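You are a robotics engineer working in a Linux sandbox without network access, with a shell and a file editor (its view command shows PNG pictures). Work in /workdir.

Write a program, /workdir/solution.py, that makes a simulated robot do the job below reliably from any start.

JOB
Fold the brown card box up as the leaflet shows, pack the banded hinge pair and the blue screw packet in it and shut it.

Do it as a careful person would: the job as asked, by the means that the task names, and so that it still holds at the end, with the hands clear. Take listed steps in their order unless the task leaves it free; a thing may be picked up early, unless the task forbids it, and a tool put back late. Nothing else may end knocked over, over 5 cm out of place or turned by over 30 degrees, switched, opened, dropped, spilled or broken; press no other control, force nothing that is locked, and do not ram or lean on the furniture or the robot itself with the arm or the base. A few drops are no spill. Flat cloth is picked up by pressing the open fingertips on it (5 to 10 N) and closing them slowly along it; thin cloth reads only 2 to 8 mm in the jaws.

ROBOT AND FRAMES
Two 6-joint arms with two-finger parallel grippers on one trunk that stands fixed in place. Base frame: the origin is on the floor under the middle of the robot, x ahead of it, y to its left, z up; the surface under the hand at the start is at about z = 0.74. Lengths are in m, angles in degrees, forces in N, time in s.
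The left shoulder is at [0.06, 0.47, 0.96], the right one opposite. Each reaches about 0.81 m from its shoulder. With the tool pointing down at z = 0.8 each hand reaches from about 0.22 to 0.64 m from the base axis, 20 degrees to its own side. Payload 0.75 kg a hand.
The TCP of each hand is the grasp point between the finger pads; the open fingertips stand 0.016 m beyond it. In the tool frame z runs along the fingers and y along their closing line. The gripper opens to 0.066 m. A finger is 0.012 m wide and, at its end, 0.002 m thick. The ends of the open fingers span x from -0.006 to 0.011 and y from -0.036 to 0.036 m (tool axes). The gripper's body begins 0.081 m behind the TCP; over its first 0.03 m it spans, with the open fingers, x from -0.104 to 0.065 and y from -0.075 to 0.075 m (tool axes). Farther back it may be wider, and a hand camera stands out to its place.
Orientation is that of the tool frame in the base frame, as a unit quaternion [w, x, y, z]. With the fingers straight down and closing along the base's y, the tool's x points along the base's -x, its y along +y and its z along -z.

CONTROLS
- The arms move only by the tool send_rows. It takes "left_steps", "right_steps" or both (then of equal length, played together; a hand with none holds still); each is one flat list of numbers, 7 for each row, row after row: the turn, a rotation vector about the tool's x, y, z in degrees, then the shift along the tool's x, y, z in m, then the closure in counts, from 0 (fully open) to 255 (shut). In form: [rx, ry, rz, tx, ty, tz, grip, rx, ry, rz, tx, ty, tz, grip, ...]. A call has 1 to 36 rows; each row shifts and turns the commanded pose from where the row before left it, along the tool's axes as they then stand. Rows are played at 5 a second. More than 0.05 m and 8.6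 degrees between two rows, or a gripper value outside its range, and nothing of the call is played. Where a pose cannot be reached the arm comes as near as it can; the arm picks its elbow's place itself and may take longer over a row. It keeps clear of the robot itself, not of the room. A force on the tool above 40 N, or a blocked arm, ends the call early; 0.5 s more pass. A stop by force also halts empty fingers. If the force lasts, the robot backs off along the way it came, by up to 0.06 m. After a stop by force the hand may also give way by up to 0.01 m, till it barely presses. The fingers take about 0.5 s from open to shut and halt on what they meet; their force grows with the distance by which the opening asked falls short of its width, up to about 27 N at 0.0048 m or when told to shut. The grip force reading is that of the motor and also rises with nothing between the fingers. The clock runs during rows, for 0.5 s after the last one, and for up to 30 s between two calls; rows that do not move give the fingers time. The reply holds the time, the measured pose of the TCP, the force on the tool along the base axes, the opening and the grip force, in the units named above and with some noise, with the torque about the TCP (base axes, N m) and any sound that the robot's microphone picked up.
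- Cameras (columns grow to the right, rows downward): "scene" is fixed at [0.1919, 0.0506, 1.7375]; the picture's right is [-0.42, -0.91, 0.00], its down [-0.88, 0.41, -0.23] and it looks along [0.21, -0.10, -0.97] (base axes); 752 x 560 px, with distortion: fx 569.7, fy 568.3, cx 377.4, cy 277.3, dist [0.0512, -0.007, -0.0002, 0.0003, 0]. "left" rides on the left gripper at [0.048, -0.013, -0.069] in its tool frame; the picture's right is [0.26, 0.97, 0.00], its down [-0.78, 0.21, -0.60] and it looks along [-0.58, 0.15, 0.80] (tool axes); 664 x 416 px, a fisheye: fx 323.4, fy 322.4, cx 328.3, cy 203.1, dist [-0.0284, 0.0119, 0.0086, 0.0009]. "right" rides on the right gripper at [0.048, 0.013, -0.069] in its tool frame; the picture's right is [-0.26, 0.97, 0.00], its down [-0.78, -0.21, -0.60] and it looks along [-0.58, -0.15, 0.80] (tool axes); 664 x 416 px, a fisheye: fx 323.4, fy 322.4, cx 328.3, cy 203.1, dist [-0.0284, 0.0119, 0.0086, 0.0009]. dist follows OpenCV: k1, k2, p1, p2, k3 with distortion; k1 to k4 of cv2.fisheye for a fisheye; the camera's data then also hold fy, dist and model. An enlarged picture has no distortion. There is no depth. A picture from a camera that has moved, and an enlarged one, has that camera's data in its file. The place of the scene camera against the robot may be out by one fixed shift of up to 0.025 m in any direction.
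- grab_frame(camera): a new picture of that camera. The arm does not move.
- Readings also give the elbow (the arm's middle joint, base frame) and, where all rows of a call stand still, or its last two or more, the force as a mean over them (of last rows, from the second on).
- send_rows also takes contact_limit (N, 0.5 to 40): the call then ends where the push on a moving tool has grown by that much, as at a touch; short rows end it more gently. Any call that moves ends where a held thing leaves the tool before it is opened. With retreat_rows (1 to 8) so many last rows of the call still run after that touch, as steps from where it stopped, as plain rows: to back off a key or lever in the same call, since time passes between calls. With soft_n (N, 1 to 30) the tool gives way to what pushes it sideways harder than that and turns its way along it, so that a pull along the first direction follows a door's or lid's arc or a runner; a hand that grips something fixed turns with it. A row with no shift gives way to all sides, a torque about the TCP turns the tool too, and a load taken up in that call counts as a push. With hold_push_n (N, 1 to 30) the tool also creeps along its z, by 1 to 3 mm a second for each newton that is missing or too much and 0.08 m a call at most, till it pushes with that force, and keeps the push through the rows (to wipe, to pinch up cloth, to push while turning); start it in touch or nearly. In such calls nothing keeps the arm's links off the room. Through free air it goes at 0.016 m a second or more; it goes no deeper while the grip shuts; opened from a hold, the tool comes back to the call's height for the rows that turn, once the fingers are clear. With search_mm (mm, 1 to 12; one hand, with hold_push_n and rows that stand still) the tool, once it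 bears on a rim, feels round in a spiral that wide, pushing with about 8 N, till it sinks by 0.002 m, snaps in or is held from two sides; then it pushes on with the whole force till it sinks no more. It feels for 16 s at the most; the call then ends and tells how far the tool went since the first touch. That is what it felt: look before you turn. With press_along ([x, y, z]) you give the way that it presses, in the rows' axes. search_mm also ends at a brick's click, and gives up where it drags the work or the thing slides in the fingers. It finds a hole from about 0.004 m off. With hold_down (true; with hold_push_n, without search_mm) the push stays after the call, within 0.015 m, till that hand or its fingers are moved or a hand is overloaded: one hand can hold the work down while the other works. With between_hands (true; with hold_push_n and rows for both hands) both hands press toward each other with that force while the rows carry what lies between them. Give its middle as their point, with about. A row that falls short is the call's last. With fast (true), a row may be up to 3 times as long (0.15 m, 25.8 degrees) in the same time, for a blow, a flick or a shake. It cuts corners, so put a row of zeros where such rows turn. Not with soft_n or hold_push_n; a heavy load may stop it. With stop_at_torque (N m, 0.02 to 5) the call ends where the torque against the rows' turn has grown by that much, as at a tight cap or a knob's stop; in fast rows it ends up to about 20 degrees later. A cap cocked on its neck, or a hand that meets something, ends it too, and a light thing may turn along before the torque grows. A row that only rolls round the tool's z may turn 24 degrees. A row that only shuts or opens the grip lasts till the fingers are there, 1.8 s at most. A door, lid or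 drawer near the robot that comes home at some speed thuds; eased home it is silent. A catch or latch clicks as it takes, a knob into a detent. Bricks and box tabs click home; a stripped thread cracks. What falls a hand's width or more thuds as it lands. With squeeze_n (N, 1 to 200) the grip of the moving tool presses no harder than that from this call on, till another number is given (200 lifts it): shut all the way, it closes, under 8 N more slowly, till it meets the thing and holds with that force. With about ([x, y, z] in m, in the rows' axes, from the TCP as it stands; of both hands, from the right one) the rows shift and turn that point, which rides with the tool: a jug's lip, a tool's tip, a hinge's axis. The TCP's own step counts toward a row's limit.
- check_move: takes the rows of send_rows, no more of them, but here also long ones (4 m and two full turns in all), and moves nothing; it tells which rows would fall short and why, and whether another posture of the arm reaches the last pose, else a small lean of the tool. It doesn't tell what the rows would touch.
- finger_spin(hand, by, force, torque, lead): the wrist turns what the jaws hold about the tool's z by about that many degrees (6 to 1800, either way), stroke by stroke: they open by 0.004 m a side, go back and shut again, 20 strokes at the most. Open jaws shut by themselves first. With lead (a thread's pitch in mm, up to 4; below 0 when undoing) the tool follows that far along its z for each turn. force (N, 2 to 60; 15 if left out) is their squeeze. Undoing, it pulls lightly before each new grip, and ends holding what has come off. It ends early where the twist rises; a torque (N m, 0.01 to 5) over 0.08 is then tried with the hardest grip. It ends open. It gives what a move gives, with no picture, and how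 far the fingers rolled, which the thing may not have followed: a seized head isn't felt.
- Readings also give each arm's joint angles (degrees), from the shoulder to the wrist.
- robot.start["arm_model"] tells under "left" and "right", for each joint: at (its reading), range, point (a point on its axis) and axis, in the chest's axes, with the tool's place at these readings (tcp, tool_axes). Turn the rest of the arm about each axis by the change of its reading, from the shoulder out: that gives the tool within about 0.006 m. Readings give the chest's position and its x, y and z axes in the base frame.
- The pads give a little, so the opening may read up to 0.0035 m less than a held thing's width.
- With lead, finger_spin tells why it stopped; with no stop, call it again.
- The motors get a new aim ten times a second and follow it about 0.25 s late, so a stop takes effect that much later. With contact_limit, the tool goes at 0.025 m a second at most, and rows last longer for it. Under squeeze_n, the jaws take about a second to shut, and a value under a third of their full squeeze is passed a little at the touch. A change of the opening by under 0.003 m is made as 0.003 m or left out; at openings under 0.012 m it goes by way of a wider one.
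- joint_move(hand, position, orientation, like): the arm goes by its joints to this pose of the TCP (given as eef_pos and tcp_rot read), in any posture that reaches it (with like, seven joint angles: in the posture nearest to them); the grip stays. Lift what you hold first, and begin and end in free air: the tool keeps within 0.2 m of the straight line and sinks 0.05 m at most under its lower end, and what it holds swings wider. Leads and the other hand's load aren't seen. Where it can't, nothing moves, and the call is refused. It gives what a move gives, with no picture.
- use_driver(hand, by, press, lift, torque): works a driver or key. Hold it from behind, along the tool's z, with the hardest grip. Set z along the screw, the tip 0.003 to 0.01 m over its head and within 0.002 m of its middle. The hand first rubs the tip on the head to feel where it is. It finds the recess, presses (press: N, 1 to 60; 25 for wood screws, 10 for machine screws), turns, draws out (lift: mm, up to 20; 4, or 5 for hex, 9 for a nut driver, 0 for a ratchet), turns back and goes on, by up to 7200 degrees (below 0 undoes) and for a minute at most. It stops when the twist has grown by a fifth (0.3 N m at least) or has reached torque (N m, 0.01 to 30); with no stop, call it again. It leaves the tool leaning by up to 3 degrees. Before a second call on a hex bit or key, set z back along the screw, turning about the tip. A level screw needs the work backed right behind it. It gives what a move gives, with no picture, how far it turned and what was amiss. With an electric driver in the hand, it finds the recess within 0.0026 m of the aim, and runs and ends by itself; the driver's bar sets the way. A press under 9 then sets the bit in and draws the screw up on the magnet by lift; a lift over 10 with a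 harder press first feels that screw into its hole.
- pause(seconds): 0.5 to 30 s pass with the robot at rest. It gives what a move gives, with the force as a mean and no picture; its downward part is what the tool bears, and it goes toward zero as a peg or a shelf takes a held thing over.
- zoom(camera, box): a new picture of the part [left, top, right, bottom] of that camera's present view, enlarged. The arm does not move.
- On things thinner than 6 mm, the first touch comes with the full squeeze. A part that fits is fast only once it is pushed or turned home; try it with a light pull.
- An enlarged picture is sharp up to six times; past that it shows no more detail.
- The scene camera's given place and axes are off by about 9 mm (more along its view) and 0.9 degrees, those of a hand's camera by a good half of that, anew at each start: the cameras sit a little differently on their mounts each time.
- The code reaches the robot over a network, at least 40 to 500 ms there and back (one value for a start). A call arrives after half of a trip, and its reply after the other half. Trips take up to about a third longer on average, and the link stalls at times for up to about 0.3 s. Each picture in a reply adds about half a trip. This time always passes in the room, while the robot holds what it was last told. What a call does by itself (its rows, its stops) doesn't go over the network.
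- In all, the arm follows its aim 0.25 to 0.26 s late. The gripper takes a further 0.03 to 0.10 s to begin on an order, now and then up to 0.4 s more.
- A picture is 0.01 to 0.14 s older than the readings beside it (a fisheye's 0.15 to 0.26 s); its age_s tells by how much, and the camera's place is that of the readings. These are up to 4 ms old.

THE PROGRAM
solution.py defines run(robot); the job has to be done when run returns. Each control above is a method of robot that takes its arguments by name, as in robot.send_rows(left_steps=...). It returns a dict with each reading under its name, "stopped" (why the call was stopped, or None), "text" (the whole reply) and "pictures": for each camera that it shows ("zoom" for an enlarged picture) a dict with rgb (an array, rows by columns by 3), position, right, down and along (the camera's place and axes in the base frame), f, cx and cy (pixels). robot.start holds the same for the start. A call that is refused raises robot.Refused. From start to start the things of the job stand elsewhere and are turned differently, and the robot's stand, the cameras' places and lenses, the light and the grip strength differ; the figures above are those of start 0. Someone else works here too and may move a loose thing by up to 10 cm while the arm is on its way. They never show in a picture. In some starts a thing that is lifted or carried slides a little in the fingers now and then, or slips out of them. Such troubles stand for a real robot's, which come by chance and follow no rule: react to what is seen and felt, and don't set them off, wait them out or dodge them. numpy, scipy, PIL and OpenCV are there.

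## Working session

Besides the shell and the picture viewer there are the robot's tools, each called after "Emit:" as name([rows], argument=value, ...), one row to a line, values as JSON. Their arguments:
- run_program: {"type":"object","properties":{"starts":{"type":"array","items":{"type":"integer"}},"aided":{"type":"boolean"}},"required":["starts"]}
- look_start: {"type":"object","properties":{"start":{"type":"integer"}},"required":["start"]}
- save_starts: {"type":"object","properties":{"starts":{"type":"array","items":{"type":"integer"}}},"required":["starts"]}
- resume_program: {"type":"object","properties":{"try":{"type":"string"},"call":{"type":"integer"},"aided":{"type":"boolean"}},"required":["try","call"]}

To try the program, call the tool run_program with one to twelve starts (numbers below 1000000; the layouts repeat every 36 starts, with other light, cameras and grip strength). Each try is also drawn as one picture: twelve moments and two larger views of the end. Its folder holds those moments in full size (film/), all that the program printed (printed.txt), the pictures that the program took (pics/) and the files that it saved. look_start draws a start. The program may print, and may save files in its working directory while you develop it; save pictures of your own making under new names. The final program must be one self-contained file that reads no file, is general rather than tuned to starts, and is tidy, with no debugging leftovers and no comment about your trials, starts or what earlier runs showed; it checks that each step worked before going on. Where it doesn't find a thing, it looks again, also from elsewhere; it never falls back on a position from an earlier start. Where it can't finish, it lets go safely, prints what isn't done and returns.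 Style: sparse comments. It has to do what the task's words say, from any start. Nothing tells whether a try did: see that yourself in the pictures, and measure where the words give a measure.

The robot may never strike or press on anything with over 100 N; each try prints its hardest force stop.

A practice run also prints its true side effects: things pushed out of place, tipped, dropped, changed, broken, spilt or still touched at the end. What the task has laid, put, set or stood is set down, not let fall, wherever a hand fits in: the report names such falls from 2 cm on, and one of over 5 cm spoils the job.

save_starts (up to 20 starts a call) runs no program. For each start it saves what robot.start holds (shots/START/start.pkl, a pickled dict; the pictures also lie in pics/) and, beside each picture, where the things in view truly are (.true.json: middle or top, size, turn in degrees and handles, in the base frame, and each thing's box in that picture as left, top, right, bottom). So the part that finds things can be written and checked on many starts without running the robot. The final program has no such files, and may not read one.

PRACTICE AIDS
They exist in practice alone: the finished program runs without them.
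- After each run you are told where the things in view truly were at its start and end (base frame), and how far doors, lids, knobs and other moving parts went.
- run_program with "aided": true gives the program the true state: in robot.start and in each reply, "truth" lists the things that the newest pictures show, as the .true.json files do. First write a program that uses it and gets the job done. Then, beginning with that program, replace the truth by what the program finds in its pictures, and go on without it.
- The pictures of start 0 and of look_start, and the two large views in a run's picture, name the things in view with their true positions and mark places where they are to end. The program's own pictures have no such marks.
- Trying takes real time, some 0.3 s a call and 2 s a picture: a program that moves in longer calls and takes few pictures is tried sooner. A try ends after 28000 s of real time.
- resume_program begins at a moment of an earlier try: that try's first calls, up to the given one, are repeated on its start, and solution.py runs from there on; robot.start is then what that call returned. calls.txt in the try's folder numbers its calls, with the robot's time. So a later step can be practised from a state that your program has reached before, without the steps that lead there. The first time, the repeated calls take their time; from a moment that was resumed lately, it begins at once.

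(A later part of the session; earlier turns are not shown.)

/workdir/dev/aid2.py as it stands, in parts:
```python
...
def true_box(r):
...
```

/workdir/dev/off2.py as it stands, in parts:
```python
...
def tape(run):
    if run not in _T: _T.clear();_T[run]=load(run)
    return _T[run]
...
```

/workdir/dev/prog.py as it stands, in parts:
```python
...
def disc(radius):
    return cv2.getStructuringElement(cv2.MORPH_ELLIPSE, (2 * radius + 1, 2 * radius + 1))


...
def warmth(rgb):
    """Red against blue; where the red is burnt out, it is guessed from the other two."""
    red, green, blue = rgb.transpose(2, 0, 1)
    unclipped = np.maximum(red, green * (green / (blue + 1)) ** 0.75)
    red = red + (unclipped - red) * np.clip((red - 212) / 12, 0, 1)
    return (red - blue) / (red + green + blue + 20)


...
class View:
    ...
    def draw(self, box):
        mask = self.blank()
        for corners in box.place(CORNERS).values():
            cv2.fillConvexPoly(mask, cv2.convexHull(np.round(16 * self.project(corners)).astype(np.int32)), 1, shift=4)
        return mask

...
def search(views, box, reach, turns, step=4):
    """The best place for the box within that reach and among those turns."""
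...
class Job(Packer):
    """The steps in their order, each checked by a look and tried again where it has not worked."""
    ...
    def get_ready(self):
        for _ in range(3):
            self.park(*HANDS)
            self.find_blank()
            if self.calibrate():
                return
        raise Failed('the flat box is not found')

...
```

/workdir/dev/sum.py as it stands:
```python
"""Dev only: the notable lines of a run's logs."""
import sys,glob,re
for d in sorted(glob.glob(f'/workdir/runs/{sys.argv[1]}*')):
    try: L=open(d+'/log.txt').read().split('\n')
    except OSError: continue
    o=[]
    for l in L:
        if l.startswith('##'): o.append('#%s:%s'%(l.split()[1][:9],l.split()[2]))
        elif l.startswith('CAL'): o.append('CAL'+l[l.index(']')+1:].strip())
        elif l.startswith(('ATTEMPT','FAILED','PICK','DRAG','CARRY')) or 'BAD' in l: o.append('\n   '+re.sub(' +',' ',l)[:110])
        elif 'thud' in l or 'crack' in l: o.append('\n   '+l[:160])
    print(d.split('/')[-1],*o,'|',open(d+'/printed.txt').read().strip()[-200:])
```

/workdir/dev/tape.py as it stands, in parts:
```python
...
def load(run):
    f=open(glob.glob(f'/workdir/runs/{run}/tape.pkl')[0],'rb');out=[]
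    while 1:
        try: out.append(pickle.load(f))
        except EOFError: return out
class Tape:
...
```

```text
truly, parts that move: brown card box back wall turns from 90 (shut) to 0 (open) degrees: -0 at the start, -1.3 to 90.6 on the way, 87.6 at the end; brown card box lid turns from 90 (shut) to 0 (open) degrees: -0 at the start, -0.6 to 94.4 on the way, 94.4 at the end; brown card box left lid wing turns from 90 (shut) to 0 (open) degrees: 0 at the start, 0 to 163.2 on the way, 97 at the end; brown card box left back ear turns from 90 (shut) to 0 (open) degrees: 0 at the start, -21 to 150.2 on the way, 89.7 at the end; brown card box right lid wing turns from 90 (shut) to 0 (open) degrees: 0 at the start, 0 to 164.3 on the way, 97.6 at the end; brown card box right back ear turns from 90 (shut) to 0 (open) degrees: 0 at the start, -42.8 to 155.9 on the way, 89.7 at the end; brown card box lid flap turns from 90 (shut) to 0 (open) degrees: 0 at the start, 0 to 117.6 on the way, 85.3 at the end; brown card box front wall turns from 90 (shut) to 0 (open) degrees: -0 at the start, -0.2 to 90.5 on the way, 89.6 at the end
DONE shut t1864

start 171: the program ran to its end; ended at 306 s after 118 calls; force stops 0; side effects: none; picture: runs/061_start171/film.png
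truly, at the start (base frame, m): brown card box middle [0.423, 0.286, 0.741], turned -9.0 degrees; banded hinge pair middle [0.354, -0.014, 0.749], turned 120.0 degrees; brown card box inside top [0.423, 0.287, 0.743], turned -9.0 degrees; blue screw packet middle [0.511, -0.075, 0.751], turned 29.0 degrees; brown card box back wall middle [0.437, 0.381, 0.741], turned to -0.0 degrees (shut 90.0, open 0.0); brown card box right side middle [0.533, 0.269, 0.741], turned to -0.0 degrees (shut 90.0, open 0.0); brown card box right back ear middle [0.547, 0.364, 0.741], turned to 0.0 degrees (shut 90.0, open 0.0); leaflet middle [0.683, 0.314, 0.873], turned -94.0 degrees; brown card box left side middle [0.312, 0.302, 0.741], turned to -0.0 degrees (shut 90.0, open 0.0); steel rod middle [0.387, -0.168, 0.809], turned -90.0 degrees; brown card box left back ear middle [0.327, 0.398, 0.741], turned to 0.0 degrees (shut 90.0, open 0.0); brown card box front wall middle [0.408, 0.19, 0.741], turned to -0.0 degrees (shut 90.0, open 0.0); brown card box lid middle [0.451, 0.472, 0.741], turned to -0.0 degrees (shut 90.0, open 0.0); brown card box wall top middle [0.404, 0.162, 0.741], turned to -0.0 degrees (shut 90.0, open 0.0); brass finial middle [0.324, -0.168, 0.769], turned -90.0 degrees; brown card box right front ear middle [0.518, 0.172, 0.741], turned to -0.0 degrees (shut 90.0, open 0.0)
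truly, at the end (base frame, m): brown card box middle [0.403, 0.215, 0.742], turned -5.0 degrees; banded hinge pair middle [0.296, -0.09, 0.749], turned 165.0 degrees; brown card box inside top [0.404, 0.216, 0.743], turned -5.0 degrees; blue screw packet middle [0.56, -0.125, 0.751], turned -31.0 degrees; brown card box inner wall middle [0.391, 0.062, 0.742], turned to 0.1 degrees (shut 90.0, open 0.0); brown card box wall top middle [0.393, 0.09, 0.742], turned to -0.1 degrees (shut 90.0, open 0.0); brown card box left front ear middle [0.284, 0.127, 0.742], turned to 0.0 degrees (shut 90.0, open 0.0); brown card box front wall middle [0.395, 0.118, 0.742], turned to 0.0 degrees (shut 90.0, open 0.0); brown card box lid middle [0.419, 0.402, 0.741], turned to -0.0 degrees (shut 90.0, open 0.0); brown card box right lid wing middle [0.52, 0.397, 0.742], turned to 0.2 degrees (shut 90.0, open 0.0); brown card box back wall middle [0.411, 0.311, 0.741], turned to 0.0 degrees (shut 90.0, open 0.0); brown card box right back ear middle [0.522, 0.301, 0.742], turned to 0.1 degrees (shut 90.0, open 0.0); brown card box lid flap middle [0.426, 0.489, 0.742], turned to 0.0 degrees (shut 90.0, open 0.0); brown card box left side middle [0.292, 0.224, 0.742], turned to 0.0 degrees (shut 90.0, open 0.0); brown card box left lid wing middle [0.319, 0.414, 0.742], turned to 0.3 degrees (shut 90.0, open 0.0); brown card box right front ear middle [0.507, 0.108, 0.742], turned to 0.0 degrees (shut 90.0, open 0.0)
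truly, parts that move: brown card box back wall turns from 90 (shut) to 0 (open) degrees: -0 at the start, -0.1 to -0 on the way, 0 at the end; brown card box right side turns from 90 (shut) to 0 (open) degrees: -0 at the start, -0 to -0 on the way, 0 at the end; brown card box right back ear turns from 90 (shut) to 0 (open) degrees: 0 at the start, 0 to 0.1 on the way, 0.1 at the end; brown card box left side turns from 90 (shut) to 0 (open) degrees: -0 at the start, -0 to -0 on the way, 0 at the end; brown card box left back ear turns from 90 (shut) to 0 (open) degrees: 0 at the start, 0 to 0 on the way, 0 at the end; brown card box front wall turns from 90 (shut) to 0 (open) degrees: -0 at the start, -0.1 to -0 on the way, 0 at the end; brown card box lid turns from 90 (shut) to 0 (open) degrees: -0 at the start, -0 to 0.1 on the way, -0 at the end; brown card box wall top turns from 90 (shut) to 0 (open) degrees: -0 at the start, -0.2 to 0.3 on the way, -0.1 at the end
FAILED raise_sides a hand fell short

start 142: the program ran to its end; ended at 1876 s after 678 calls; force stops 0; side effects: none; picture: runs/061_start142/film.png
truly, at the start (base frame, m): brown card box middle [0.331, 0.178, 0.741], turned -20.0 degrees; banded hinge pair middle [0.422, -0.087, 0.749], turned 45.0 degrees; brown card box inside top [0.331, 0.179, 0.743], turned -20.0 degrees; blue screw packet middle [0.591, -0.163, 0.751], turned -65.0 degrees; steel rod middle [0.387, -0.218, 0.809], turned -90.0 degrees; brass finial middle [0.324, -0.218, 0.769], turned -90.0 degrees; lugged wing middle [0.455, -0.254, 0.805], turned 90.0 degrees; black coil spring middle [0.387, -0.278, 0.791], turned -90.0 degrees; parts board middle [0.389, -0.248, 0.765], turned -90.0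 degrees; brass tension collar middle [0.324, -0.278, 0.755], turned -90.0 degrees; brown card box inner wall middle [0.278, 0.034, 0.741], turned to -0.0 degrees (shut 90.0, open 0.0); brown card box front wall middle [0.297, 0.087, 0.741], turned to -0.0 degrees (shut 90.0, open 0.0); brown card box right front ear middle [0.402, 0.048, 0.741], turned to -0.0 degrees (shut 90.0, open 0.0); brown card box wall top middle [0.288, 0.06, 0.741], turned to -0.0 degrees (shut 90.0, open 0.0); brown card box right side middle [0.436, 0.14, 0.741], turned to -0.0 degrees (shut 90.0, open 0.0); brown card box left side middle [0.226, 0.216, 0.741], turned to -0.0 degrees (shut 90.0, open 0.0)
truly, at the end (base frame, m): brown card box middle [0.341, 0.099, 0.741], turned 1.0 degrees; brown card box inside top [0.341, 0.1, 0.743], turned 1.0 degrees; steel rod middle [0.387, -0.218, 0.809], turned -90.0 degrees; brass finial middle [0.324, -0.218, 0.769], turned -90.0 degrees; black coil spring middle [0.387, -0.278, 0.791], turned -90.0 degrees; brown card box wall top middle [0.342, 0.03, 0.792], turned to 80.6 degrees (shut 90.0, open 0.0); lugged wing middle [0.455, -0.254, 0.805], turned 90.0 degrees; brass tension collar middle [0.324, -0.278, 0.755], turned -90.0 degrees; parts board middle [0.389, -0.248, 0.765], turned -90.0 degrees; brown card box left front ear middle [0.285, 0.029, 0.767], turned to 89.6 degrees (shut 90.0, open 0.0); brown card box front wall middle [0.342, 0.027, 0.767], turned to 89.5 degrees (shut 90.0, open 0.0); brown card box inner wall middle [0.342, 0.034, 0.768], turned to 98.5 degrees (shut 90.0, open 0.0); brown card box lid flap middle [0.342, 0.038, 0.766], turned to 85.3 degrees (shut 90.0, open 0.0); brown card box lid middle [0.341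, 0.106, 0.789], turned to 94.5 degrees (shut 90.0, open 0.0); brown card box left side middle [0.254, 0.097, 0.767], turned to 89.6 degrees (shut 90.0, open 0.0); brown card box left lid wing middle [0.262, 0.102, 0.77], turned to 98.7 degrees (shut 90.0, open 0.0)
truly, parts that move: brown card box inner wall turns from 90 (shut) to 0 (open) degrees: -0 at the start, -0 to 121.9 on the way, 98.5 at the end; brown card box front wall turns from 90 (shut) to 0 (open) degrees: -0 at the start, -0.5 to 90.6 on the way, 89.5 at the end; brown card box right front ear turns from 90 (shut) to 0 (open) degrees: -0 at the start, -39.7 to 157.3 on the way, 89.6 at the end; brown card box wall top turns from 90 (shut) to 0 (open) degrees: -0 at the start, -0 to 97.3 on the way, 80.6 at the end; brown card box right side turns from 90 (shut) to 0 (open) degrees: -0 at the start, -0 to 149.1 on the way, 90.6 at the end; brown card box left side turns from 90 (shut) to 0 (open) degrees: -0 at the start, -0 to 151.5 on the way, 89.6 at the end; brown card box left lid wing turns from 90 (shut) to 0 (open) degrees: 0 at the start, 0 to 165.9 on the way, 98.7 at the end; brown card box lid flap turns from 90 (shut) to 0 (open) degrees: 0 at the start, 0 to 119.1 on the way, 85.3 at the end
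DONE shut t1874

start 132: the program ran to its end; ended at 1796 s after 642 calls; force stops 0; side effects: none; picture: runs/061_start132/film.png
truly, at the start (base frame, m): brown card box middle [0.448, 0.073, 0.741], turned 36.0 degrees; banded hinge pair middle [0.318, -0.144, 0.749], turned 166.0 degrees; brown card box inside top [0.447, 0.074, 0.743], turned 36.0 degrees; blue screw packet middle [0.586, -0.177, 0.751], turned 170.0 degrees; steel rod middle [0.387, -0.268, 0.809], turned -90.0 degrees; lugged wing middle [0.455, -0.304, 0.805], turned 90.0 degrees; brass finial middle [0.324, -0.268, 0.769], turned -90.0 degrees; black coil spring middle [0.387, -0.328, 0.791], turned -90.0 degrees; parts board middle [0.389, -0.298, 0.765], turned -90.0 degrees; brass tension collar middle [0.324, -0.328, 0.755], turned -90.0 degrees; brown card box left front ear middle [0.415, -0.072, 0.741], turned to -0.0 degrees (shut 90.0, open 0.0); brown card box left side middle [0.358, 0.007, 0.741], turned to -0.0 degrees (shut 90.0, open 0.0); brown card box left back ear middle [0.301, 0.085, 0.741], turned to 0.0 degrees (shut 90.0, open 0.0); brown card box back wall middle [0.391, 0.151, 0.741], turned to -0.0 degrees (shut 90.0, open 0.0); brown card box left lid wing middle [0.254, 0.168, 0.741], turned to 0.0 degrees (shut 90.0, open 0.0); brown card box lid middle [0.337, 0.225, 0.741], turned to -0.0 degrees (shut 90.0, open 0.0)
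truly, at the end (base frame, m): brown card box middle [0.333, 0.095, 0.741], turned 1.0 degrees; brown card box inside top [0.333, 0.097, 0.743], turned 1.0 degrees; steel rod middle [0.387, -0.268, 0.809], turned -90.0 degrees; brown card box wall top middle [0.333, 0.027, 0.792], turned to 78.8 degrees (shut 90.0, open 0.0); brass finial middle [0.324, -0.268, 0.769], turned -90.0 degrees; brown card box front wall middle [0.334, 0.023, 0.767], turned to 89.5 degrees (shut 90.0, open 0.0); brown card box inner wall middle [0.333, 0.03, 0.768], turned to 100.3 degrees (shut 90.0, open 0.0); brown card box left front ear middle [0.276, 0.026, 0.767], turned to 89.6 degrees (shut 90.0, open 0.0); brown card box lid flap middle [0.333, 0.035, 0.767], turned to 85.8 degrees (shut 90.0, open 0.0); lugged wing middle [0.455, -0.304, 0.805], turned 90.0 degrees; black coil spring middle [0.387, -0.328, 0.791], turned -90.0 degrees; parts board middle [0.389, -0.298, 0.765], turned -90.0 degrees; brown card box lid middle [0.332, 0.102, 0.789], turned to 94.0 degrees (shut 90.0, open 0.0); brass tension collar middle [0.324, -0.328, 0.755], turned -90.0 degrees; brown card box left lid wing middle [0.254, 0.099, 0.771], turned to 99.3 degrees (shut 90.0, open 0.0); brown card box left side middle [0.246, 0.094, 0.767], turned to 89.5 degrees (shut 90.0, open 0.0)
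truly, parts that move: brown card box left front ear turns from 90 (shut) to 0 (open) degrees: -0 at the start, -55.9 to 149.7 on the way, 89.6 at the end; brown card box left side turns from 90 (shut) to 0 (open) degrees: -0 at the start, -0 to 153.8 on the way, 89.5 at the end; brown card box left back ear turns from 90 (shut) to 0 (open) degrees: 0 at the start, -55.9 to 152.5 on the way, 89.4 at the end; brown card box back wall turns from 90 (shut) to 0 (open) degrees: -0 at the start, -1.9 to 90.6 on the way, 87.8 at the end; brown card box left lid wing turns from 90 (shut) to 0 (open) degrees: 0 at the start, 0 to 165.5 on the way, 99.3 at the end; brown card box lid turns from 90 (shut) to 0 (open) degrees: -0 at the start, -1 to 94 on the way, 94 at the end; brown card box lid flap turns from 90 (shut) to 0 (open) degrees: 0 at the start, 0 to 126.1 on the way, 85.8 at the end; brown card box right lid wing turns from 90 (shut) to 0 (open) degrees: 0 at the start, 0 to 166.5 on the way, 99.6 at the end
DONE shut t1794

start 127: the program ran to its end; ended at 2125 s after 714 calls; force stops 0; side effects: none; picture: runs/061_start127/film.png
truly, at the start (base frame, m): brown card box middle [0.536, 0.225, 0.741], turned -4.0 degrees; banded hinge pair middle [0.43, -0.019, 0.749], turned 8.0 degrees; brown card box inside top [0.537, 0.227, 0.743], turned -4.0 degrees; blue screw packet middle [0.555, -0.139, 0.751], turned 4.0 degrees; brown card box left back ear middle [0.432, 0.329, 0.741], turned to 0.0 degrees (shut 90.0, open 0.0); brown card box left lid wing middle [0.448, 0.423, 0.741], turned to 0.0 degrees (shut 90.0, open 0.0); brown card box back wall middle [0.543, 0.322, 0.741], turned to -0.0 degrees (shut 90.0, open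 0.0); brown card box lid middle [0.549, 0.413, 0.741], turned to -0.0 degrees (shut 90.0, open 0.0); brown card box left side middle [0.425, 0.233, 0.741], turned to -0.0 degrees (shut 90.0, open 0.0); steel rod middle [0.437, -0.218, 0.809], turned -90.0 degrees; brass finial middle [0.374, -0.218, 0.769], turned -90.0 degrees; brown card box lid flap middle [0.554, 0.5, 0.741], turned to 0.0 degrees (shut 90.0, open 0.0); brown card box right lid wing middle [0.65, 0.41, 0.741], turned to 0.0 degrees (shut 90.0, open 0.0); brown card box right back ear middle [0.654, 0.314, 0.741], turned to 0.0 degrees (shut 90.0, open 0.0); brown card box left front ear middle [0.419, 0.135, 0.741], turned to -0.0 degrees (shut 90.0, open 0.0); black coil spring middle [0.437, -0.278, 0.791], turned -90.0 degrees
truly, at the end (base frame, m): brown card box middle [0.336, 0.091, 0.741], turned 0.0 degrees; brown card box inside top [0.336, 0.093, 0.743], turned 0.0 degrees; steel rod middle [0.437, -0.218, 0.809], turned -90.0 degrees; brass finial middle [0.374, -0.218, 0.769], turned -90.0 degrees; brown card box wall top middle [0.336, 0.023, 0.792], turned to 80.5 degrees (shut 90.0, open 0.0); black coil spring middle [0.437, -0.278, 0.791], turned -90.0 degrees; brass tension collar middle [0.374, -0.278, 0.755], turned -90.0 degrees; brown card box left front ear middle [0.279, 0.023, 0.767], turned to 89.6 degrees (shut 90.0, open 0.0); brown card box front wall middle [0.336, 0.019, 0.767], turned to 89.5 degrees (shut 90.0, open 0.0); brown card box inner wall middle [0.336, 0.026, 0.768], turned to 98.6 degrees (shut 90.0, open 0.0); parts board middle [0.439, -0.248, 0.765], turned -90.0 degrees; brown card box lid flap middle [0.336, 0.031, 0.766], turned to 85.3 degrees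 (shut 90.0, open 0.0); lugged wing middle [0.505, -0.254, 0.805], turned 90.0 degrees; brown card box lid middle [0.336, 0.098, 0.789], turned to 94.5 degrees (shut 90.0, open 0.0); brown card box left side middle [0.249, 0.091, 0.767], turned to 89.6 degrees (shut 90.0, open 0.0); brown card box left lid wing middle [0.257, 0.096, 0.77], turned to 98.4 degrees (shut 90.0, open 0.0)
truly, parts that move: brown card box left back ear turns from 90 (shut) to 0 (open) degrees: 0 at the start, -24.9 to 151.6 on the way, 89.4 at the end; brown card box left lid wing turns from 90 (shut) to 0 (open) degrees: 0 at the start, 0 to 164.6 on the way, 98.4 at the end; brown card box back wall turns from 90 (shut) to 0 (open) degrees: -0 at the start, -1.2 to 90.6 on the way, 87.7 at the end; brown card box lid turns from 90 (shut) to 0 (open) degrees: -0 at the start, -0.5 to 94.5 on the way, 94.5 at the end; brown card box left side turns from 90 (shut) to 0 (open) degrees: -0 at the start, -0 to 144.7 on the way, 89.6 at the end; brown card box lid flap turns from 90 (shut) to 0 (open) degrees: 0 at the start, 0 to 120.4 on the way, 85.3 at the end; brown card box right lid wing turns from 90 (shut) to 0 (open) degrees: 0 at the start, 0 to 165.1 on the way, 98.8 at the end; brown card box right back ear turns from 90 (shut) to 0 (open) degrees: 0 at the start, -39.2 to 157.3 on the way, 89.4 at the end
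DONE shut t2123

start 117: the program ran to its end; ended at 1719 s after 652 calls; force stops 0; side effects: none; picture: runs/061_start117/film.png
truly, at the start (base frame, m): brown card box middle [0.46, 0.148, 0.741], turned 1.0 degrees; banded hinge pair middle [0.435, -0.114, 0.749], turned -27.0 degrees; brown card box inside top [0.46, 0.15, 0.743], turned 1.0 degrees; blue screw packet middle [0.628, -0.076, 0.751], turned 147.0 degrees; steel rod middle [0.387, -0.722, 0.809], turned -90.0 degrees; black coil spring middle [0.387, -0.662, 0.791], turned -90.0 degrees; lugged wing middle [0.455, -0.686, 0.805], turned -90.0 degrees; parts board middle [0.389, -0.692, 0.765], turned -90.0 degrees; twin barrel middle [0.324, -0.47, 0.78], turned -90.0 degrees; brown card box left back ear middle [0.347, 0.243, 0.741], turned to 0.0 degrees (shut 90.0, open 0.0); brown card box left side middle [0.348, 0.147, 0.741], turned to -0.0 degrees (shut 90.0, open 0.0); brown card box back wall middle [0.459, 0.245, 0.741], turned to -0.0 degrees (shut 90.0, open 0.0); brown card box left lid wing middle [0.357, 0.338, 0.741], turned to 0.0 degrees (shut 90.0, open 0.0); brown card box lid middle [0.458, 0.336, 0.741], turned to 0.0 degrees (shut 90.0, open 0.0); brown card box left front ear middle [0.349, 0.05, 0.741], turned to -0.0 degrees (shut 90.0, open 0.0); brown card box front wall middle [0.461, 0.051, 0.741], turned to -0.0 degrees (shut 90.0, open 0.0)
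truly, at the end (base frame, m): brown card box middle [0.345, 0.095, 0.741], turned 0.0 degrees; brown card box inside top [0.345, 0.096, 0.743], turned 0.0 degrees; steel rod middle [0.387, -0.218, 0.809], turned -90.0 degrees; brass finial middle [0.324, -0.218, 0.769], turned -90.0 degrees; black coil spring middle [0.387, -0.278, 0.791], turned -90.0 degrees; lugged wing middle [0.455, -0.254, 0.805], turned 90.0 degrees; brown card box wall top middle [0.345, 0.026, 0.792], turned to 79.1 degrees (shut 90.0, open 0.0); brass tension collar middle [0.324, -0.278, 0.755], turned -90.0 degrees; parts board middle [0.389, -0.248, 0.765], turned -90.0 degrees; brown card box front wall middle [0.345, 0.023, 0.767], turned to 89.5 degrees (shut 90.0, open 0.0); brown card box left front ear middle [0.288, 0.026, 0.767], turned to 89.6 degrees (shut 90.0, open 0.0); brown card box inner wall middle [0.345, 0.03, 0.768], turned to 99.9 degrees (shut 90.0, open 0.0); brown card box lid flap middle [0.345, 0.034, 0.764], turned to 84.6 degrees (shut 90.0, open 0.0); brown card box lid middle [0.345, 0.102, 0.788], turned to 95.2 degrees (shut 90.0, open 0.0); brown card box left side middle [0.259, 0.095, 0.767], turned to 89.8 degrees (shut 90.0, open 0.0); brown card box left lid wing middle [0.266, 0.1, 0.769], turned to 97.3 degrees (shut 90.0, open 0.0)
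truly, parts that move: brown card box left back ear turns from 90 (shut) to 0 (open) degrees: 0 at the start, -63.2 to 149.9 on the way, 89.5 at the end; brown card box left side turns from 90 (shut) to 0 (open) degrees: -0 at the start, -0 to 156 on the way, 89.8 at the end; brown card box back wall turns from 90 (shut) to 0 (open) degrees: -0 at the start, -0.8 to 90.5 on the way, 87.7 at the end; brown card box left lid wing turns from 90 (shut) to 0 (open) degrees: 0 at the start, 0 to 163.7 on the way, 97.3 at the end; brown card box lid turns from 90 (shut) to 0 (open) degrees: 0 at the start, -0.6 to 95.2 on the way, 95.2 at the end; brown card box left front ear turns from 90 (shut) to 0 (open) degrees: -0 at the start, -63.2 to 151.4 on the way, 89.6 at the end; brown card box front wall turns from 90 (shut) to 0 (open) degrees: -0 at the start, -0.8 to 90.6 on the way, 89.5 at the end; brown card box lid flap turns from 90 (shut) to 0 (open) degrees: 0 at the start, 0 to 116.1 on the way, 84.6 at the end
DONE shut t1718

start 111: the program ran to its end; ended at 1701 s after 651 calls; force stops 0; side effects: none; picture: runs/061_start111/film.png
truly, at the start (base frame, m): brown card box middle [0.46, 0.097, 0.741], turned -1.0 degrees; banded hinge pair middle [0.392, -0.164, 0.749], turned -118.0 degrees; brown card box inside top [0.46, 0.099, 0.743], turned -1.0 degrees; blue screw packet middle [0.638, -0.119, 0.751], turned -139.0 degrees; black coil spring middle [0.437, -0.762, 0.791], turned -90.0 degrees; steel rod middle [0.437, -0.822, 0.809], turned -90.0 degrees; twin barrel middle [0.374, -0.57, 0.78], turned -90.0 degrees; lugged wing middle [0.505, -0.786, 0.805], turned -90.0 degrees; parts board middle [0.439, -0.792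, 0.765], turned -90.0 degrees; brown card box left side middle [0.348, 0.098, 0.741], turned to -0.0 degrees (shut 90.0, open 0.0); brown card box left back ear middle [0.349, 0.195, 0.741], turned to 0.0 degrees (shut 90.0, open 0.0); brown card box left front ear middle [0.347, 0.001, 0.741], turned to -0.0 degrees (shut 90.0, open 0.0); brown card box front wall middle [0.459, 0.0, 0.741], turned to -0.0 degrees (shut 90.0, open 0.0); brown card box back wall middle [0.461, 0.194, 0.741], turned to -0.0 degrees (shut 90.0, open 0.0); brown card box left lid wing middle [0.361, 0.289, 0.741], turned to 0.0 degrees (shut 90.0, open 0.0); brown card box wall top middle [0.458, -0.028, 0.741], turned to -0.0 degrees (shut 90.0, open 0.0)
truly, at the end (base frame, m): brown card box middle [0.341, 0.092, 0.741], turned -1.0 degrees; brown card box inside top [0.341, 0.094, 0.743], turned -1.0 degrees; brown card box wall top middle [0.341, 0.023, 0.792], turned to 79.4 degrees (shut 90.0, open 0.0); brown card box front wall middle [0.341, 0.02, 0.767], turned to 89.5 degrees (shut 90.0, open 0.0); brown card box left front ear middle [0.283, 0.024, 0.767], turned to 89.6 degrees (shut 90.0, open 0.0); brown card box inner wall middle [0.341, 0.027, 0.768], turned to 99.7 degrees (shut 90.0, open 0.0); steel rod middle [0.437, -0.318, 0.809], turned -90.0 degrees; brown card box lid flap middle [0.341, 0.032, 0.766], turned to 85.3 degrees (shut 90.0, open 0.0); brass finial middle [0.374, -0.318, 0.769], turned -90.0 degrees; brown card box lid middle [0.341, 0.099, 0.789], turned to 94.4 degrees (shut 90.0, open 0.0); brown card box left lid wing middle [0.262, 0.097, 0.77], turned to 97.8 degrees (shut 90.0, open 0.0); brown card box left side middle [0.255, 0.093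, 0.767], turned to 89.6 degrees (shut 90.0, open 0.0); black coil spring middle [0.437, -0.378, 0.791], turned -90.0 degrees; brown card box right lid wing middle [0.42, 0.096, 0.77], turned to 99.4 degrees (shut 90.0, open 0.0); lugged wing middle [0.505, -0.354, 0.805], turned 90.0 degrees; brown card box right side middle [0.428, 0.091, 0.767], turned to 89.6 degrees (shut 90.0, open 0.0)
truly, parts that move: brown card box left side turns from 90 (shut) to 0 (open) degrees: -0 at the start, -0 to 150.7 on the way, 89.6 at the end; brown card box left back ear turns from 90 (shut) to 0 (open) degrees: 0 at the start, -46.2 to 149.7 on the way, 89.5 at the end; brown card box left front ear turns from 90 (shut) to 0 (open) degrees: -0 at the start, -46.2 to 150.5 on the way, 89.6 at the end; brown card box front wall turns from 90 (shut) to 0 (open) degrees: -0 at the start, -0.3 to 90.5 on the way, 89.5 at the end; brown card box back wall turns from 90 (shut) to 0 (open) degrees: -0 at the start, -1.8 to 90.6 on the way, 87.6 at the end; brown card box left lid wing turns from 90 (shut) to 0 (open) degrees: 0 at the start, 0 to 163.7 on the way, 97.8 at the end; brown card box wall top turns from 90 (shut) to 0 (open) degrees: -0 at the start, -0 to 81.5 on the way, 79.4 at the end; brown card box lid flap turns from 90 (shut) to 0 (open) degrees: 0 at the start, 0 to 119.2 on the way, 85.3 at the end
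DONE shut t1700
```

```bash
cd /workdir; python dev/sum.py 061 | grep -v 'nw9.+1. BAD' | sed -E 's/#[a-z_]+:[0-9]+ ?//g' | cut -c1-130
```

```text
061_start111 CAL[-3.7  0.9  0.8] 
   CARRY (0, 0, 0) to [336.2 29.7 -1.9] clear -28 from 35 
   PICK moved [1.5 0. ] off [ 2. -1.4] w43 
   CARRY (0, -30, 0) to [ 572 -156 75] clear 24 from 24 
   PICK moved [1.5 0. ] off [4.1 0.5] w40 
   CARRY (0, 0, -8) to [337.8 79.5 -2. ] clear -28 from 38 
   PICK moved [1.5 0. ] off [ 2.3 -2.1] w42 | DONE shut t1700
061_start117 CAL[-2.7 -0.2 -0.3] 
   CARRY (180, 0, 4) to [339.8 31.6 -4.2] clear -28 from 21 
   PICK moved [ 0. -1.5] off [-1. -1.9] w44 
   DRAG to [ 564 -120 146] tool z [ 0.4 0.3 -0.8] clear 39 35 right 
   CARRY (180, 0, -8) to [344.3 83.2 -4.4] clear -28 from 36 
   PICK moved [ 0. -1.5] off [-1.3 -3. ] w42 | DONE shut t1718
061_start127 CAL[-5.   2.7  0.6] 
   CARRY (0, -6, 0) to [428 -84 0] clear 35 from 35 
   PICK moved [0. 0.] off [ 1.4 -0.9] w43 
   LOOK 529 t1599 [ 1.9 -0.3 -0.2] nw99+9 BAD agree 0.87 
   CARRY (0, 0, 0) to [337.2 31.9 3. ] clear -28 from 26 
   PICK moved [ 0. -1.5] off [ 1. -1.2] w43 
   ATTEMPT stopped in row 6 (right hand): the held thing left the tool; the commanded pose is now the measured on 
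   CARRY (0, 0, 0) to [337.4 31.8 3.1] clear -28 from 27 
   PICK moved [ 0. -1.5] off [ 1.5 -1.2] w43 
   CARRY (0, 0, 8) to [333.9 81.9 3.4] clear -28 from 14 
   PICK moved [0. 0.] off [ 2.3 -2.8] w42 | DONE shut t2123
061_start132 CAL[ 1.8 -0.9 -0.1] 
   LOOK 465 t1321 [-0.3 -0. 0.5] nw100+13 BAD agree 0.95 
   CARRY (180, 0, 0) to [336.6 32.2 -0.3] clear -28 from 35 
   PICK moved [ 1.5 -1.5] off [-0.4 0.5] w43 
   ATTEMPT stopped in row 6 (right hand): the held thing left the tool; the commanded pose is now the measured on 
   CARRY (180, 0, 0) to [336.3 32. -0.3] clear -28 from 34 
   PICK moved [ 1.5 -3. ] off [-0. -0.9] w43 
   CARRY (180, 0, -12) to [336.1 82.1 0.2] clear -28 from 39 
   PICK moved [0. 0.] off [1.7 0.9] w43 | DONE shut t1794
061_start142 CAL[-1.8 -6.  -0.9] 
   CARRY (0, 0, 0) to [420 -90 15] clear 35 from 35 
   PICK moved [-1.5 0. ] off [-1.2 1.2] w43 
   LOOK 310 t922 [ 1.5 -1.1 0.2] fw49+1 iw12+9 BAD agree 0.86 
   LOOK 504 t1418 [-1.2 -1.2 0.1] nw100+8 BAD agree 0.97 
   CARRY (0, 0, 0) to [337.8 31.1 -0.9] clear -28 from 26 
   ATTEMPT a finger has landed on something 
   CARRY (0, 0, 0) to [337.9 31.2 -0.9] clear -28 from 23 
   PICK moved [0. 0.] off [-1.8 2. ] w43 
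   CARRY (0, 0, -8) to [337.8 82.8 -0.6] clear -28 from 29 
   PICK moved [-1.5 0. ] off [-0.5 2.6] w42 | DONE shut t1874
061_start149 
   FAILED get_ready the flat box is not found | FAILED get_ready the flat box is not found
061_start155 CAL[ 1.2  1.3 -0.2] 
   CARRY (0, 6, 0) to [ 372 -114 90] clear 19 from 35 
   PICK moved [-1.5 0. ] off [ 1. -1.1] w43 
   CARRY (0, 0, 0) to [363.1 16.3 0.2] clear -28 from 5 
   PICK moved [-1.5 1.5] off [ 2.7 -2.8] w43 
   DRAG to [500 -60 92] tool z [ 0.5 0.1 -0.9] clear 6 8 right 
   CARRY (0, 0, -8) to [363.9 68.2 -0.4] clear -28 from 9 
   PICK moved [0. 1.5] off [ 1.4 -2.5] w42 
   ATTEMPT stopped in row 2 (left hand): the force on the tool passed its limit at 44 N (the readings are from af 
   LOOK 640 t1652 [-0.4 2.2 0.3] bw65-18 lid51-2 BAD agree 0.82 | DONE shut t1721
061_start159 CAL[0.5 3.  0.8] 
   CARRY (0, -12, 0) to [292 -84 0] clear 24 from 34 
   PICK moved [1.5 1.5] off [4.6 0.6] w43 
   LOOK 475 t1380 [0.8 2.3 0.2] nw98+9 BAD agree 0.88 
   CARRY (0, 0, -12) to [337.2 34.3 2.6] clear -28 from 16 
   PICK moved [ 0. -1.5] off [ 4.5 -0.7] w45 
   CARRY (0, -30, 0) to [484 -36 105] clear 15 from 24 
   PICK moved [3. 1.5] off [ 9.2 -0.9] w40 
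   CARRY (0, 0, -8) to [334.3 85.5 2.3] clear -28 from 27 
   PICK moved [-1.5 1.5] off [ 4. -0.4] w42 | DONE shut t1864
061_start171 CAL[5.  2.  0.2] 
   CARRY (0, 6, 0) to [300 -90 165] clear 23 from 35 
   PICK moved [1.5 0. ] off [-1.6 3.2] w43 
   CARRY (0, -6, 4) to [ 540 -102 -15] clear 14 from 17 
   ATTEMPT the screw packet is not in the grip 
   CARRY (0, -12, 4) to [ 564 -126 -30] clear 14 from 36 
   PICK moved [ 0. -1.5] off [-2.7 -0.8] w41 
   ATTEMPT a hand fell short 
   FAILED raise_sides a hand fell short | FAILED raise_sides a hand fell short
061_start175 CAL[-2.3  1.9  1.3] 
   CARRY (0, -6, 0) to [ 516 -108 60] clear 30 from 33 
   PICK moved [ 1.5 -1.5] off [ 4.1 -1.1] w43 
   CARRY (0, 18, 0) to [268 -84 90] clear 24 from 8 
   ATTEMPT the screw packet is not in the grip 
   CARRY (0, -18, 0) to [276 -84 0] clear 8 from 33 
   PICK moved [3. 0.] off [ 1. -2.9] w40 
   LOOK 455 t1185 [4.5 0.7 0.3] fw90-10 BAD agree 0.77 
   LOOK 481 t1244 [6.3 3.7 0.3] BAD agree 0.72 
   LOOK 494 t1280 [ 6.5 3.7 -0. ] flap43+3 BAD agree 0.75 
   LOOK 507 t1312 [6.5 3.2 0.4] flap58+2 BAD agree 0.76 
   LOOK 517 t1330 [6.3 3.7 0.5] BAD agree 0.78 
   LOOK 544 t1391 [6.3 2.9 0.1] nw46+3 BAD agree 0.72 
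   LOOK 557 t1418 [6. 3.5 0.9] nw58+2 BAD agree 0.70 
   LOOK 607 t1540 [ 6.2 3.3 -0.1] fw13-2 BAD agree 0.79 
   LOOK 617 t1558 [6.2 3.6 0.5] BAD agree 0.75 
   LOOK 633 t1587 [ 6.3 3.7 -0.1] BAD agree 0.72 
   LOOK 646 t1614 [6. 3.4 0.4] fw50+4 BAD agree 0.69 
   LOOK 670 t1681 [6.6 3.7 0.2] fw100+2 BAD agree 0.75 
   LOOK 680 t1700 [6.5 2.7 0.1] BAD agree 0.82 
   LOOK 696 t1746 [6.2 2.7 0.6] bw34-1 BAD agree 0.74 
   LOOK 700 t1748 [6.2 2.7 0.5] BAD agree 0.68 
   CARRY (0, 0, -4) to [336.6 33.2 -2.1] clear -28 from 35 
   PICK moved [ 1.5 -1.5] off [ 5.6 -2.2] w44 
   CARRY (180, 0, 12) to [339.3 81.5 -2.5] clear -28 from 10 
   PICK moved [ 0. -1.5] off [-3.8 -1.3] w42 
   LOOK 742 t1838 [6.5 1.9 1.1] BAD agree 0.60 
   LOOK 766 t1925 [ 6.1 2. -0.2] bw88-1 lid94-5 BAD agree 0.65 | DONE shut t1925
061_start191 CAL[1.5 2.4 0.2] 
   CARRY (0, 6, 0) to [ 364 -114 90] clear 21 from 35 
   PICK moved [-1.5 1.5] off [ 1.4 -0.9] w43 
   LOOK 493 t1401 [ 0.1 0.2 -0. ] nw100+10 BAD agree 0.94 
   CARRY (0, 0, 0) to [366.7 15.3 0.5] clear -28 from 7 
   PICK moved [-1.5 1.5] off [ 2.1 -1.5] w43 
   DRAG to [500 -60 92] tool z [ 0.5 0.1 -0.9] clear 7 8 right 
   CARRY (0, 0, -8) to [365.2 67.1 1. ] clear -28 from 9 
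   PICK moved [-1.5 1.5] off [ 3. -4.] w42 
   ATTEMPT stopped in row 14 (left hand): the force on the tool passed its limit at 40 N (the readings are from a 
   ATTEMPT stopped in row 14 (left hand): the force on the tool passed its limit at 40 N (the readings are from a 
   ATTEMPT stopped in row 14 (left hand): the force on the tool passed its limit at 40 N (the readings are from a 
   FAILED shut the lid does not stay shut | FAILED shut the lid does not stay shut
061_start227 CAL[ 1.7  1.8 -0.1] 
   CARRY (180, 0, 0) to [372 -84 180] clear 23 from 21 
   ATTEMPT the hinge pair is not in the grip 
   CARRY (180, 0, -8) to [ 356 -114 90] clear 17 from 17 
   PICK moved [ 0. -1.5] off [-2.4 -0.2] w44 
   CARRY (0, 0, 0) to [361.3 12.3 -4.1] clear -28 from 11 
   PICK moved [-1.5 1.5] off [ 2.2 -2.8] w43 
   DRAG to [508 -72 92] tool z [ 0.4 0.3 -0.9] clear -1 4 right 
   CARRY (0, 0, -4) to [364.1 62.9 -4. ] clear -28 from -1 
   PICK moved [-1.5 0. ] off [ 1.9 -3. ] w41 
   ATTEMPT stopped in row 14 (left hand): the force on the tool passed its limit at 40 N (the readings are from a 
   ATTEMPT stopped in row 14 (left hand): the force on the tool passed its limit at 40 N (the readings are from a | DONE shut t189
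```

```bash
cd /workdir; tail -12 runs/061_start171/log.txt | cut -c1-260; echo; grep -A9 '## shut' runs/061_start191/log.txt | cut -c1-140; grep -B3 'ATTEMPT.*44 N' runs/061_start155/log.txt | cut -c1-110; grep -B4 -E 'not in the grip' runs/061_start{175,227}/log.txt | cut -c15-130
```

```text
109 hold/mo |r e[-2,1,-1] F[-2,-7,2] w0/23 @423,286,-8.7
110 hold/mo |r e[0,1,2] F[4,12,10] w0/24 @423,286,-8.7
111 tow/to |l e[0,0,0] F[5,1,2] w0/24 |r e[0,0,0] F[2,4,2] w0/24 @405,217,-4.7 !right hand out of reach, approached as far as the arm can: row 14 (row 14: the arm can't take that pose from this posture; short b !UPSET a hand fell short
ATTEMPT a hand fell short
112 back_out/mo |l e[-2,-3,0] F[2,0,-1] w12/0 @405,217,-4.7
113 back_out/mo |l e[-1,-3,3] F[4,-1,-2] w12/0 @405,217,-4.5
114 back_out/mo |l e[-3,-3,2] F[-1,-1,-3] w12/0 @405,216,-4.5
115 back_out/mo |r e[2,-3,0] F[2,3,0] w12/0 @404,216,-4.7
116 back_out/mo |r e[3,-5,-2] F[3,4,-3] w12/0 @403,215,-4.9
117 back_out/mo |r e[0,0,0] F[3,4,-3] w12/0 @403,215,-4.9 !right hand out of reach, approached as far as the arm can: row 1 (row 1: the arm can't take that pose from this posture; short by  !UPSET a hand fell short
118 look/st |l e[0,0,0] F[0,0,-2] w12/0 |r e[0,0,0] F[2,4,-3] w12/0 @403,215,-4.8 !right hand out of reach, approached as far as the arm can: row 1 (row 1: the arm can't take that pose from this posture; short by  !UPSET a hand fell short
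FAILED raise_sides a hand fell short

## shut 643 t1788
644 lid_over/sw |r e[-3,0,-1] F[4,3,-1] w50/0 |l e[-3,2,-2] F[2,0,1] w66/0 @364,29,0.6
645 lid_over/mo |r e[1,1,1] F[-1,-2,2] w50/0 @364,29,0.6
646 lid_over/mo |r e[3,1,2] F[-2,-6,2] w50/0 fbe91 @364,91,0.2
647 lid_over/sw |l e[2,-3,0] F[-3,-1,2] w8/0 @364,92,0.3
648 lid_over/mo |l e[0,0,0] F[-1,-1,4] w6/0 @364,92,0.2 !row 14 (left hand): the force on the tool passed its limit at 40 N (the readings ar
ATTEMPT stopped in row 14 (left hand): the force on the tool passed its limit at 40 N (the readings are from after the stop); the commanded 
649 back_out/mo |l e[-1,0,0] F[-1,-1,1] w18/0 @364,92,0.2
650 back_out/mo |l e[1,1,-2] F[-2,0,-3] w18/0 @364,92,0.2
651 back_out/mo |l e[2,2,0] F[2,0,-3] w18/0 @364,92,0.1
628 tuck/mo |r e[2,1,6] F[-5,-12,5] w50/0 bw86 lid76 flap80 fbe89 @364,91,-0.4
629 tuck/tu |r e[4,7,22] F[-7,-22,19] w50/2 |l e[4,7,4] F[-11,24,22] w65/0 @366,94,-0.4
630 tuck/mo |l e[0,0,0] F[0,2,1] w66/0 flap73 @367,94,-0.8 !row 2 (left hand): the force on the tool passed it
ATTEMPT stopped in row 2 (left hand): the force on the tool passed its limit at 44 N (the readings are from af
175/log.txt-76 pick/st |r e[-1,0,-1] F[-5,-8,0] w66/0 |l e[0,1,-1] F[2,0,-1] w66/0 @304,280,17.0
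175/log.txt-78 pick/mo |r e[-1,0,-1] F[0,0,1] w66/0 @304,280,16.7
175/log.txt-79 pick/mo |r e[-1,-2,-1] F[-2,-3,1] w66/0 @304,280,17.0
175/log.txt-80 pick/mo |r e[1,-1,-3] F[-2,-3,1] w0/18 @304,280,17.0
175/log.txt:ATTEMPT the screw packet is not in the grip

227/log.txt-59 pick/st |r e[0,-3,1] F[-2,-3,0] w66/0 |l e[0,0,-3] F[2,0,0] w66/0 @434,248,-7.0
227/log.txt-61 pick/mo |r e[0,-1,1] F[1,0,1] w66/0 @434,248,-7.0
227/log.txt-62 pick/mo |r e[0,-1,-2] F[-1,0,2] w66/0 @434,248,-7.0
227/log.txt-63 pick/mo |r e[0,-1,-3] F[-2,-4,1] w0/15 @434,248,-7.0
227/log.txt:ATTEMPT the hinge pair is not in the grip
```

```bash
cd /workdir; python -c "
import cv2,glob,numpy as np
a=cv2.imread('runs/061_start149/film.png')[600:,:640];b=cv2.imread('runs/061_start191/film.png')[600:,:640]
cv2.imwrite('/tmp/a.png',np.hstack([a,b]))"
```

```text
(no output)
```

View /tmp/a.png

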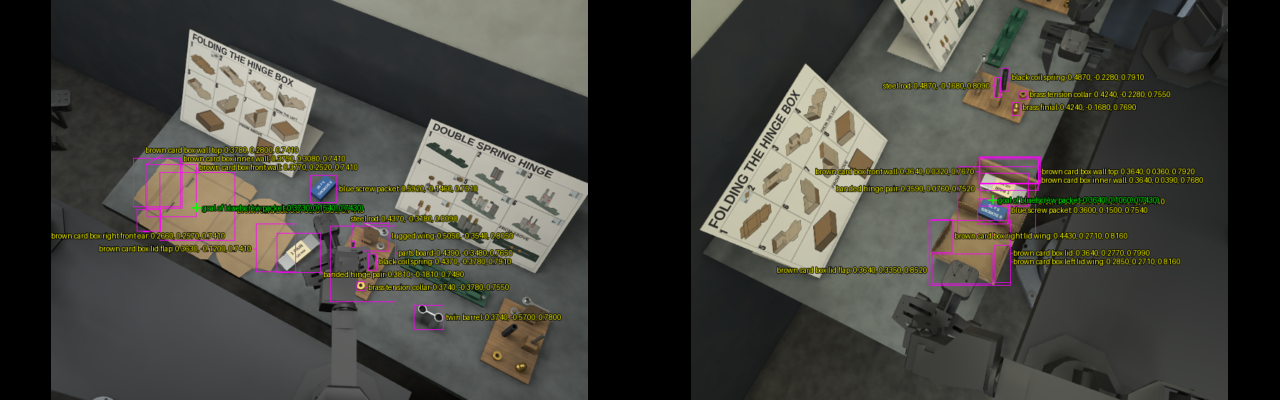

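```bash
cd /workdir/dev; cat > /tmp/j.py <<'EOF'
import sys;sys.path.insert(0,'/workdir/dev')
from off2 import *
T=tape('061_start171')
for n in (108,110,111,115,116,117,118):
    r=T[n][2];print(n,r['right_joint angles'],r['right_eef_pos'],[l[:330] for l in r['text'].split('\n') if 'reach' in l][:n in(111,118)])
import re
for f in sorted(glob.glob('/workdir/runs/0[56][891]*/log.txt')):
    L=open(f).read().split('\n');i=[k for k,l in enumerate(L) if l.startswith('## shut')]
    if i: print(f.split('/')[3][9:],re.search(r'F\[.*?,(-?\d+)\]',L[i[0]+5])[1],end='; ')
EOF
python /tmp/j.py; cat > t53.py <<'EOF'
"""replays a calibration"""
from off2 import *
from tape import Tape
import prog
run=sys.argv[1];R=Tape(None,load(run));j=Job(R);o=j.fit_cameras;TB=true_box(R.start);print(np.array(TB[:3]))
def f(V):
    b=j.box;pickle.dump((V,tuple(b)),open('/tmp/V.pkl','wb'));ag=prog.agreement
    def spy(*a):
        r=ag(*a);print('%.2f'%r[0],end=' ');return r
    prog.agreement=spy;g=o(V);prog.agreement=ag;print(g,np.array(b[:3]),np.array(j.box[:3]));raise SystemExit
j.fit_cameras=f;j.get_ready()
EOF
echo; python t53.py 061_start149
```

```text
108 [66.0, 53.7, 0.0, 54.9, -2.0, 26.9, 2.6] [0.3486, 0.1694, 0.8513] []
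110 [66.0, 63.6, 0.0, 53.2, -4.7, 18.5, 5.3] [0.3506, 0.1707, 0.7635] []
111 [63.2, 48.3, 0.0, 86.0, 16.9, 1.0, -18.5] [0.3384, 0.0827, 0.7636] ["right hand out of reach, approached as far as the arm can: row 14 (row 14: the arm can't take that pose from this posture; short by 0.004 m and 1.0 degrees)"]
115 [62.9, 48.1, 0.0, 86.4, 17.9, 0.9, -19.4] [0.3403, 0.0804, 0.7635] []
116 [62.8, 39.5, 0.0, 96.7, 17.6, -0.4, -19.0] [0.3271, 0.049, 0.7936] []
117 [62.9, 38.6, 0.0, 97.2, 16.5, -0.4, -17.9] [0.3264, 0.0488, 0.8001] []
118 [62.8, 38.6, 0.0, 97.4, 15.4, -0.4, -16.9] [0.3262, 0.0478, 0.7993] ["right hand out of reach, approached as far as the arm can: row 1 (row 1: the arm can't take that pose from this posture; short by 0.012 m and 2.0 degrees)"]
0 3; 37 2; 38 2; 41 2; 43 3; 45 3; 48 2; 49 2; 51 2; 71 -3; 10 3; 103 3; 14 2; 16 1; 17 3; 18 3; 20 2; 33 4; 4 2; 6 8; 87 3; 111 3; 117 3; 127 2; 132 3; 142 3; 155 21; 159 3; 175 2; 191 4; 227 0; 
[373.4 155.4 177.8]
1.00 0.94 0.94 0.00 0.31 0.60 0.00 0.67 0.73 0.90 1.00 1.00 0.99 0.95 1.00 0.92 1.00 1.00 1.00 False [ 370.3  154.8 -182.2] [ 370.3  154.8 -182.2]
```

```bash
cd /workdir/dev; cat > /tmp/j.py <<'EOF'
import sys;sys.path.insert(0,'/workdir/dev')
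from off2 import *
V,b=pickle.load(open('/tmp/V.pkl','rb'));ims=[]
for v in V[1:10]:
    im=v.rgb[...,::-1].copy();im[cv2.morphologyEx(v.card,cv2.MORPH_GRADIENT,disc(1))>0]=(0,255,0);im[(v.known==0)&(v.frame>0)]//=2
    ims.append(cv2.resize(im,None,fx=.42,fy=.42,interpolation=cv2.INTER_AREA));w=warmth(np.float32(v.rgb));m=(v.draw(Box(*b))>0)&(v.known>0)
    print('cast %.3f'%v.cast,'card',np.percentile(w[m],(30,70)).round(3),np.median(v.rgb[m],0))
cv2.imwrite('/tmp/a.png',np.vstack([np.hstack(ims[i:i+3]) for i in (0,3)]))
EOF
python /tmp/j.py
```

```text
cast -0.018 card [0.1 0.1] [175. 165. 133.]
cast -0.019 card [0.1 0.1] [152. 142. 114.]
cast 0.018 card [0.1 0.1] [200. 189. 153.]
cast -0.001 card [0.1 0.1] [181. 170. 139.]
cast -0.001 card [0.1 0.1] [182. 172. 140.]
cast 0.031 card [0.1 0.1] [186. 175. 142.]
cast -0.004 card [0.1 0.1] [196. 184. 150.]
cast -0.002 card [0.1 0.1] [199. 188. 153.]
cast -0.020 card [0.1 0.1] [165. 155. 125.]
```

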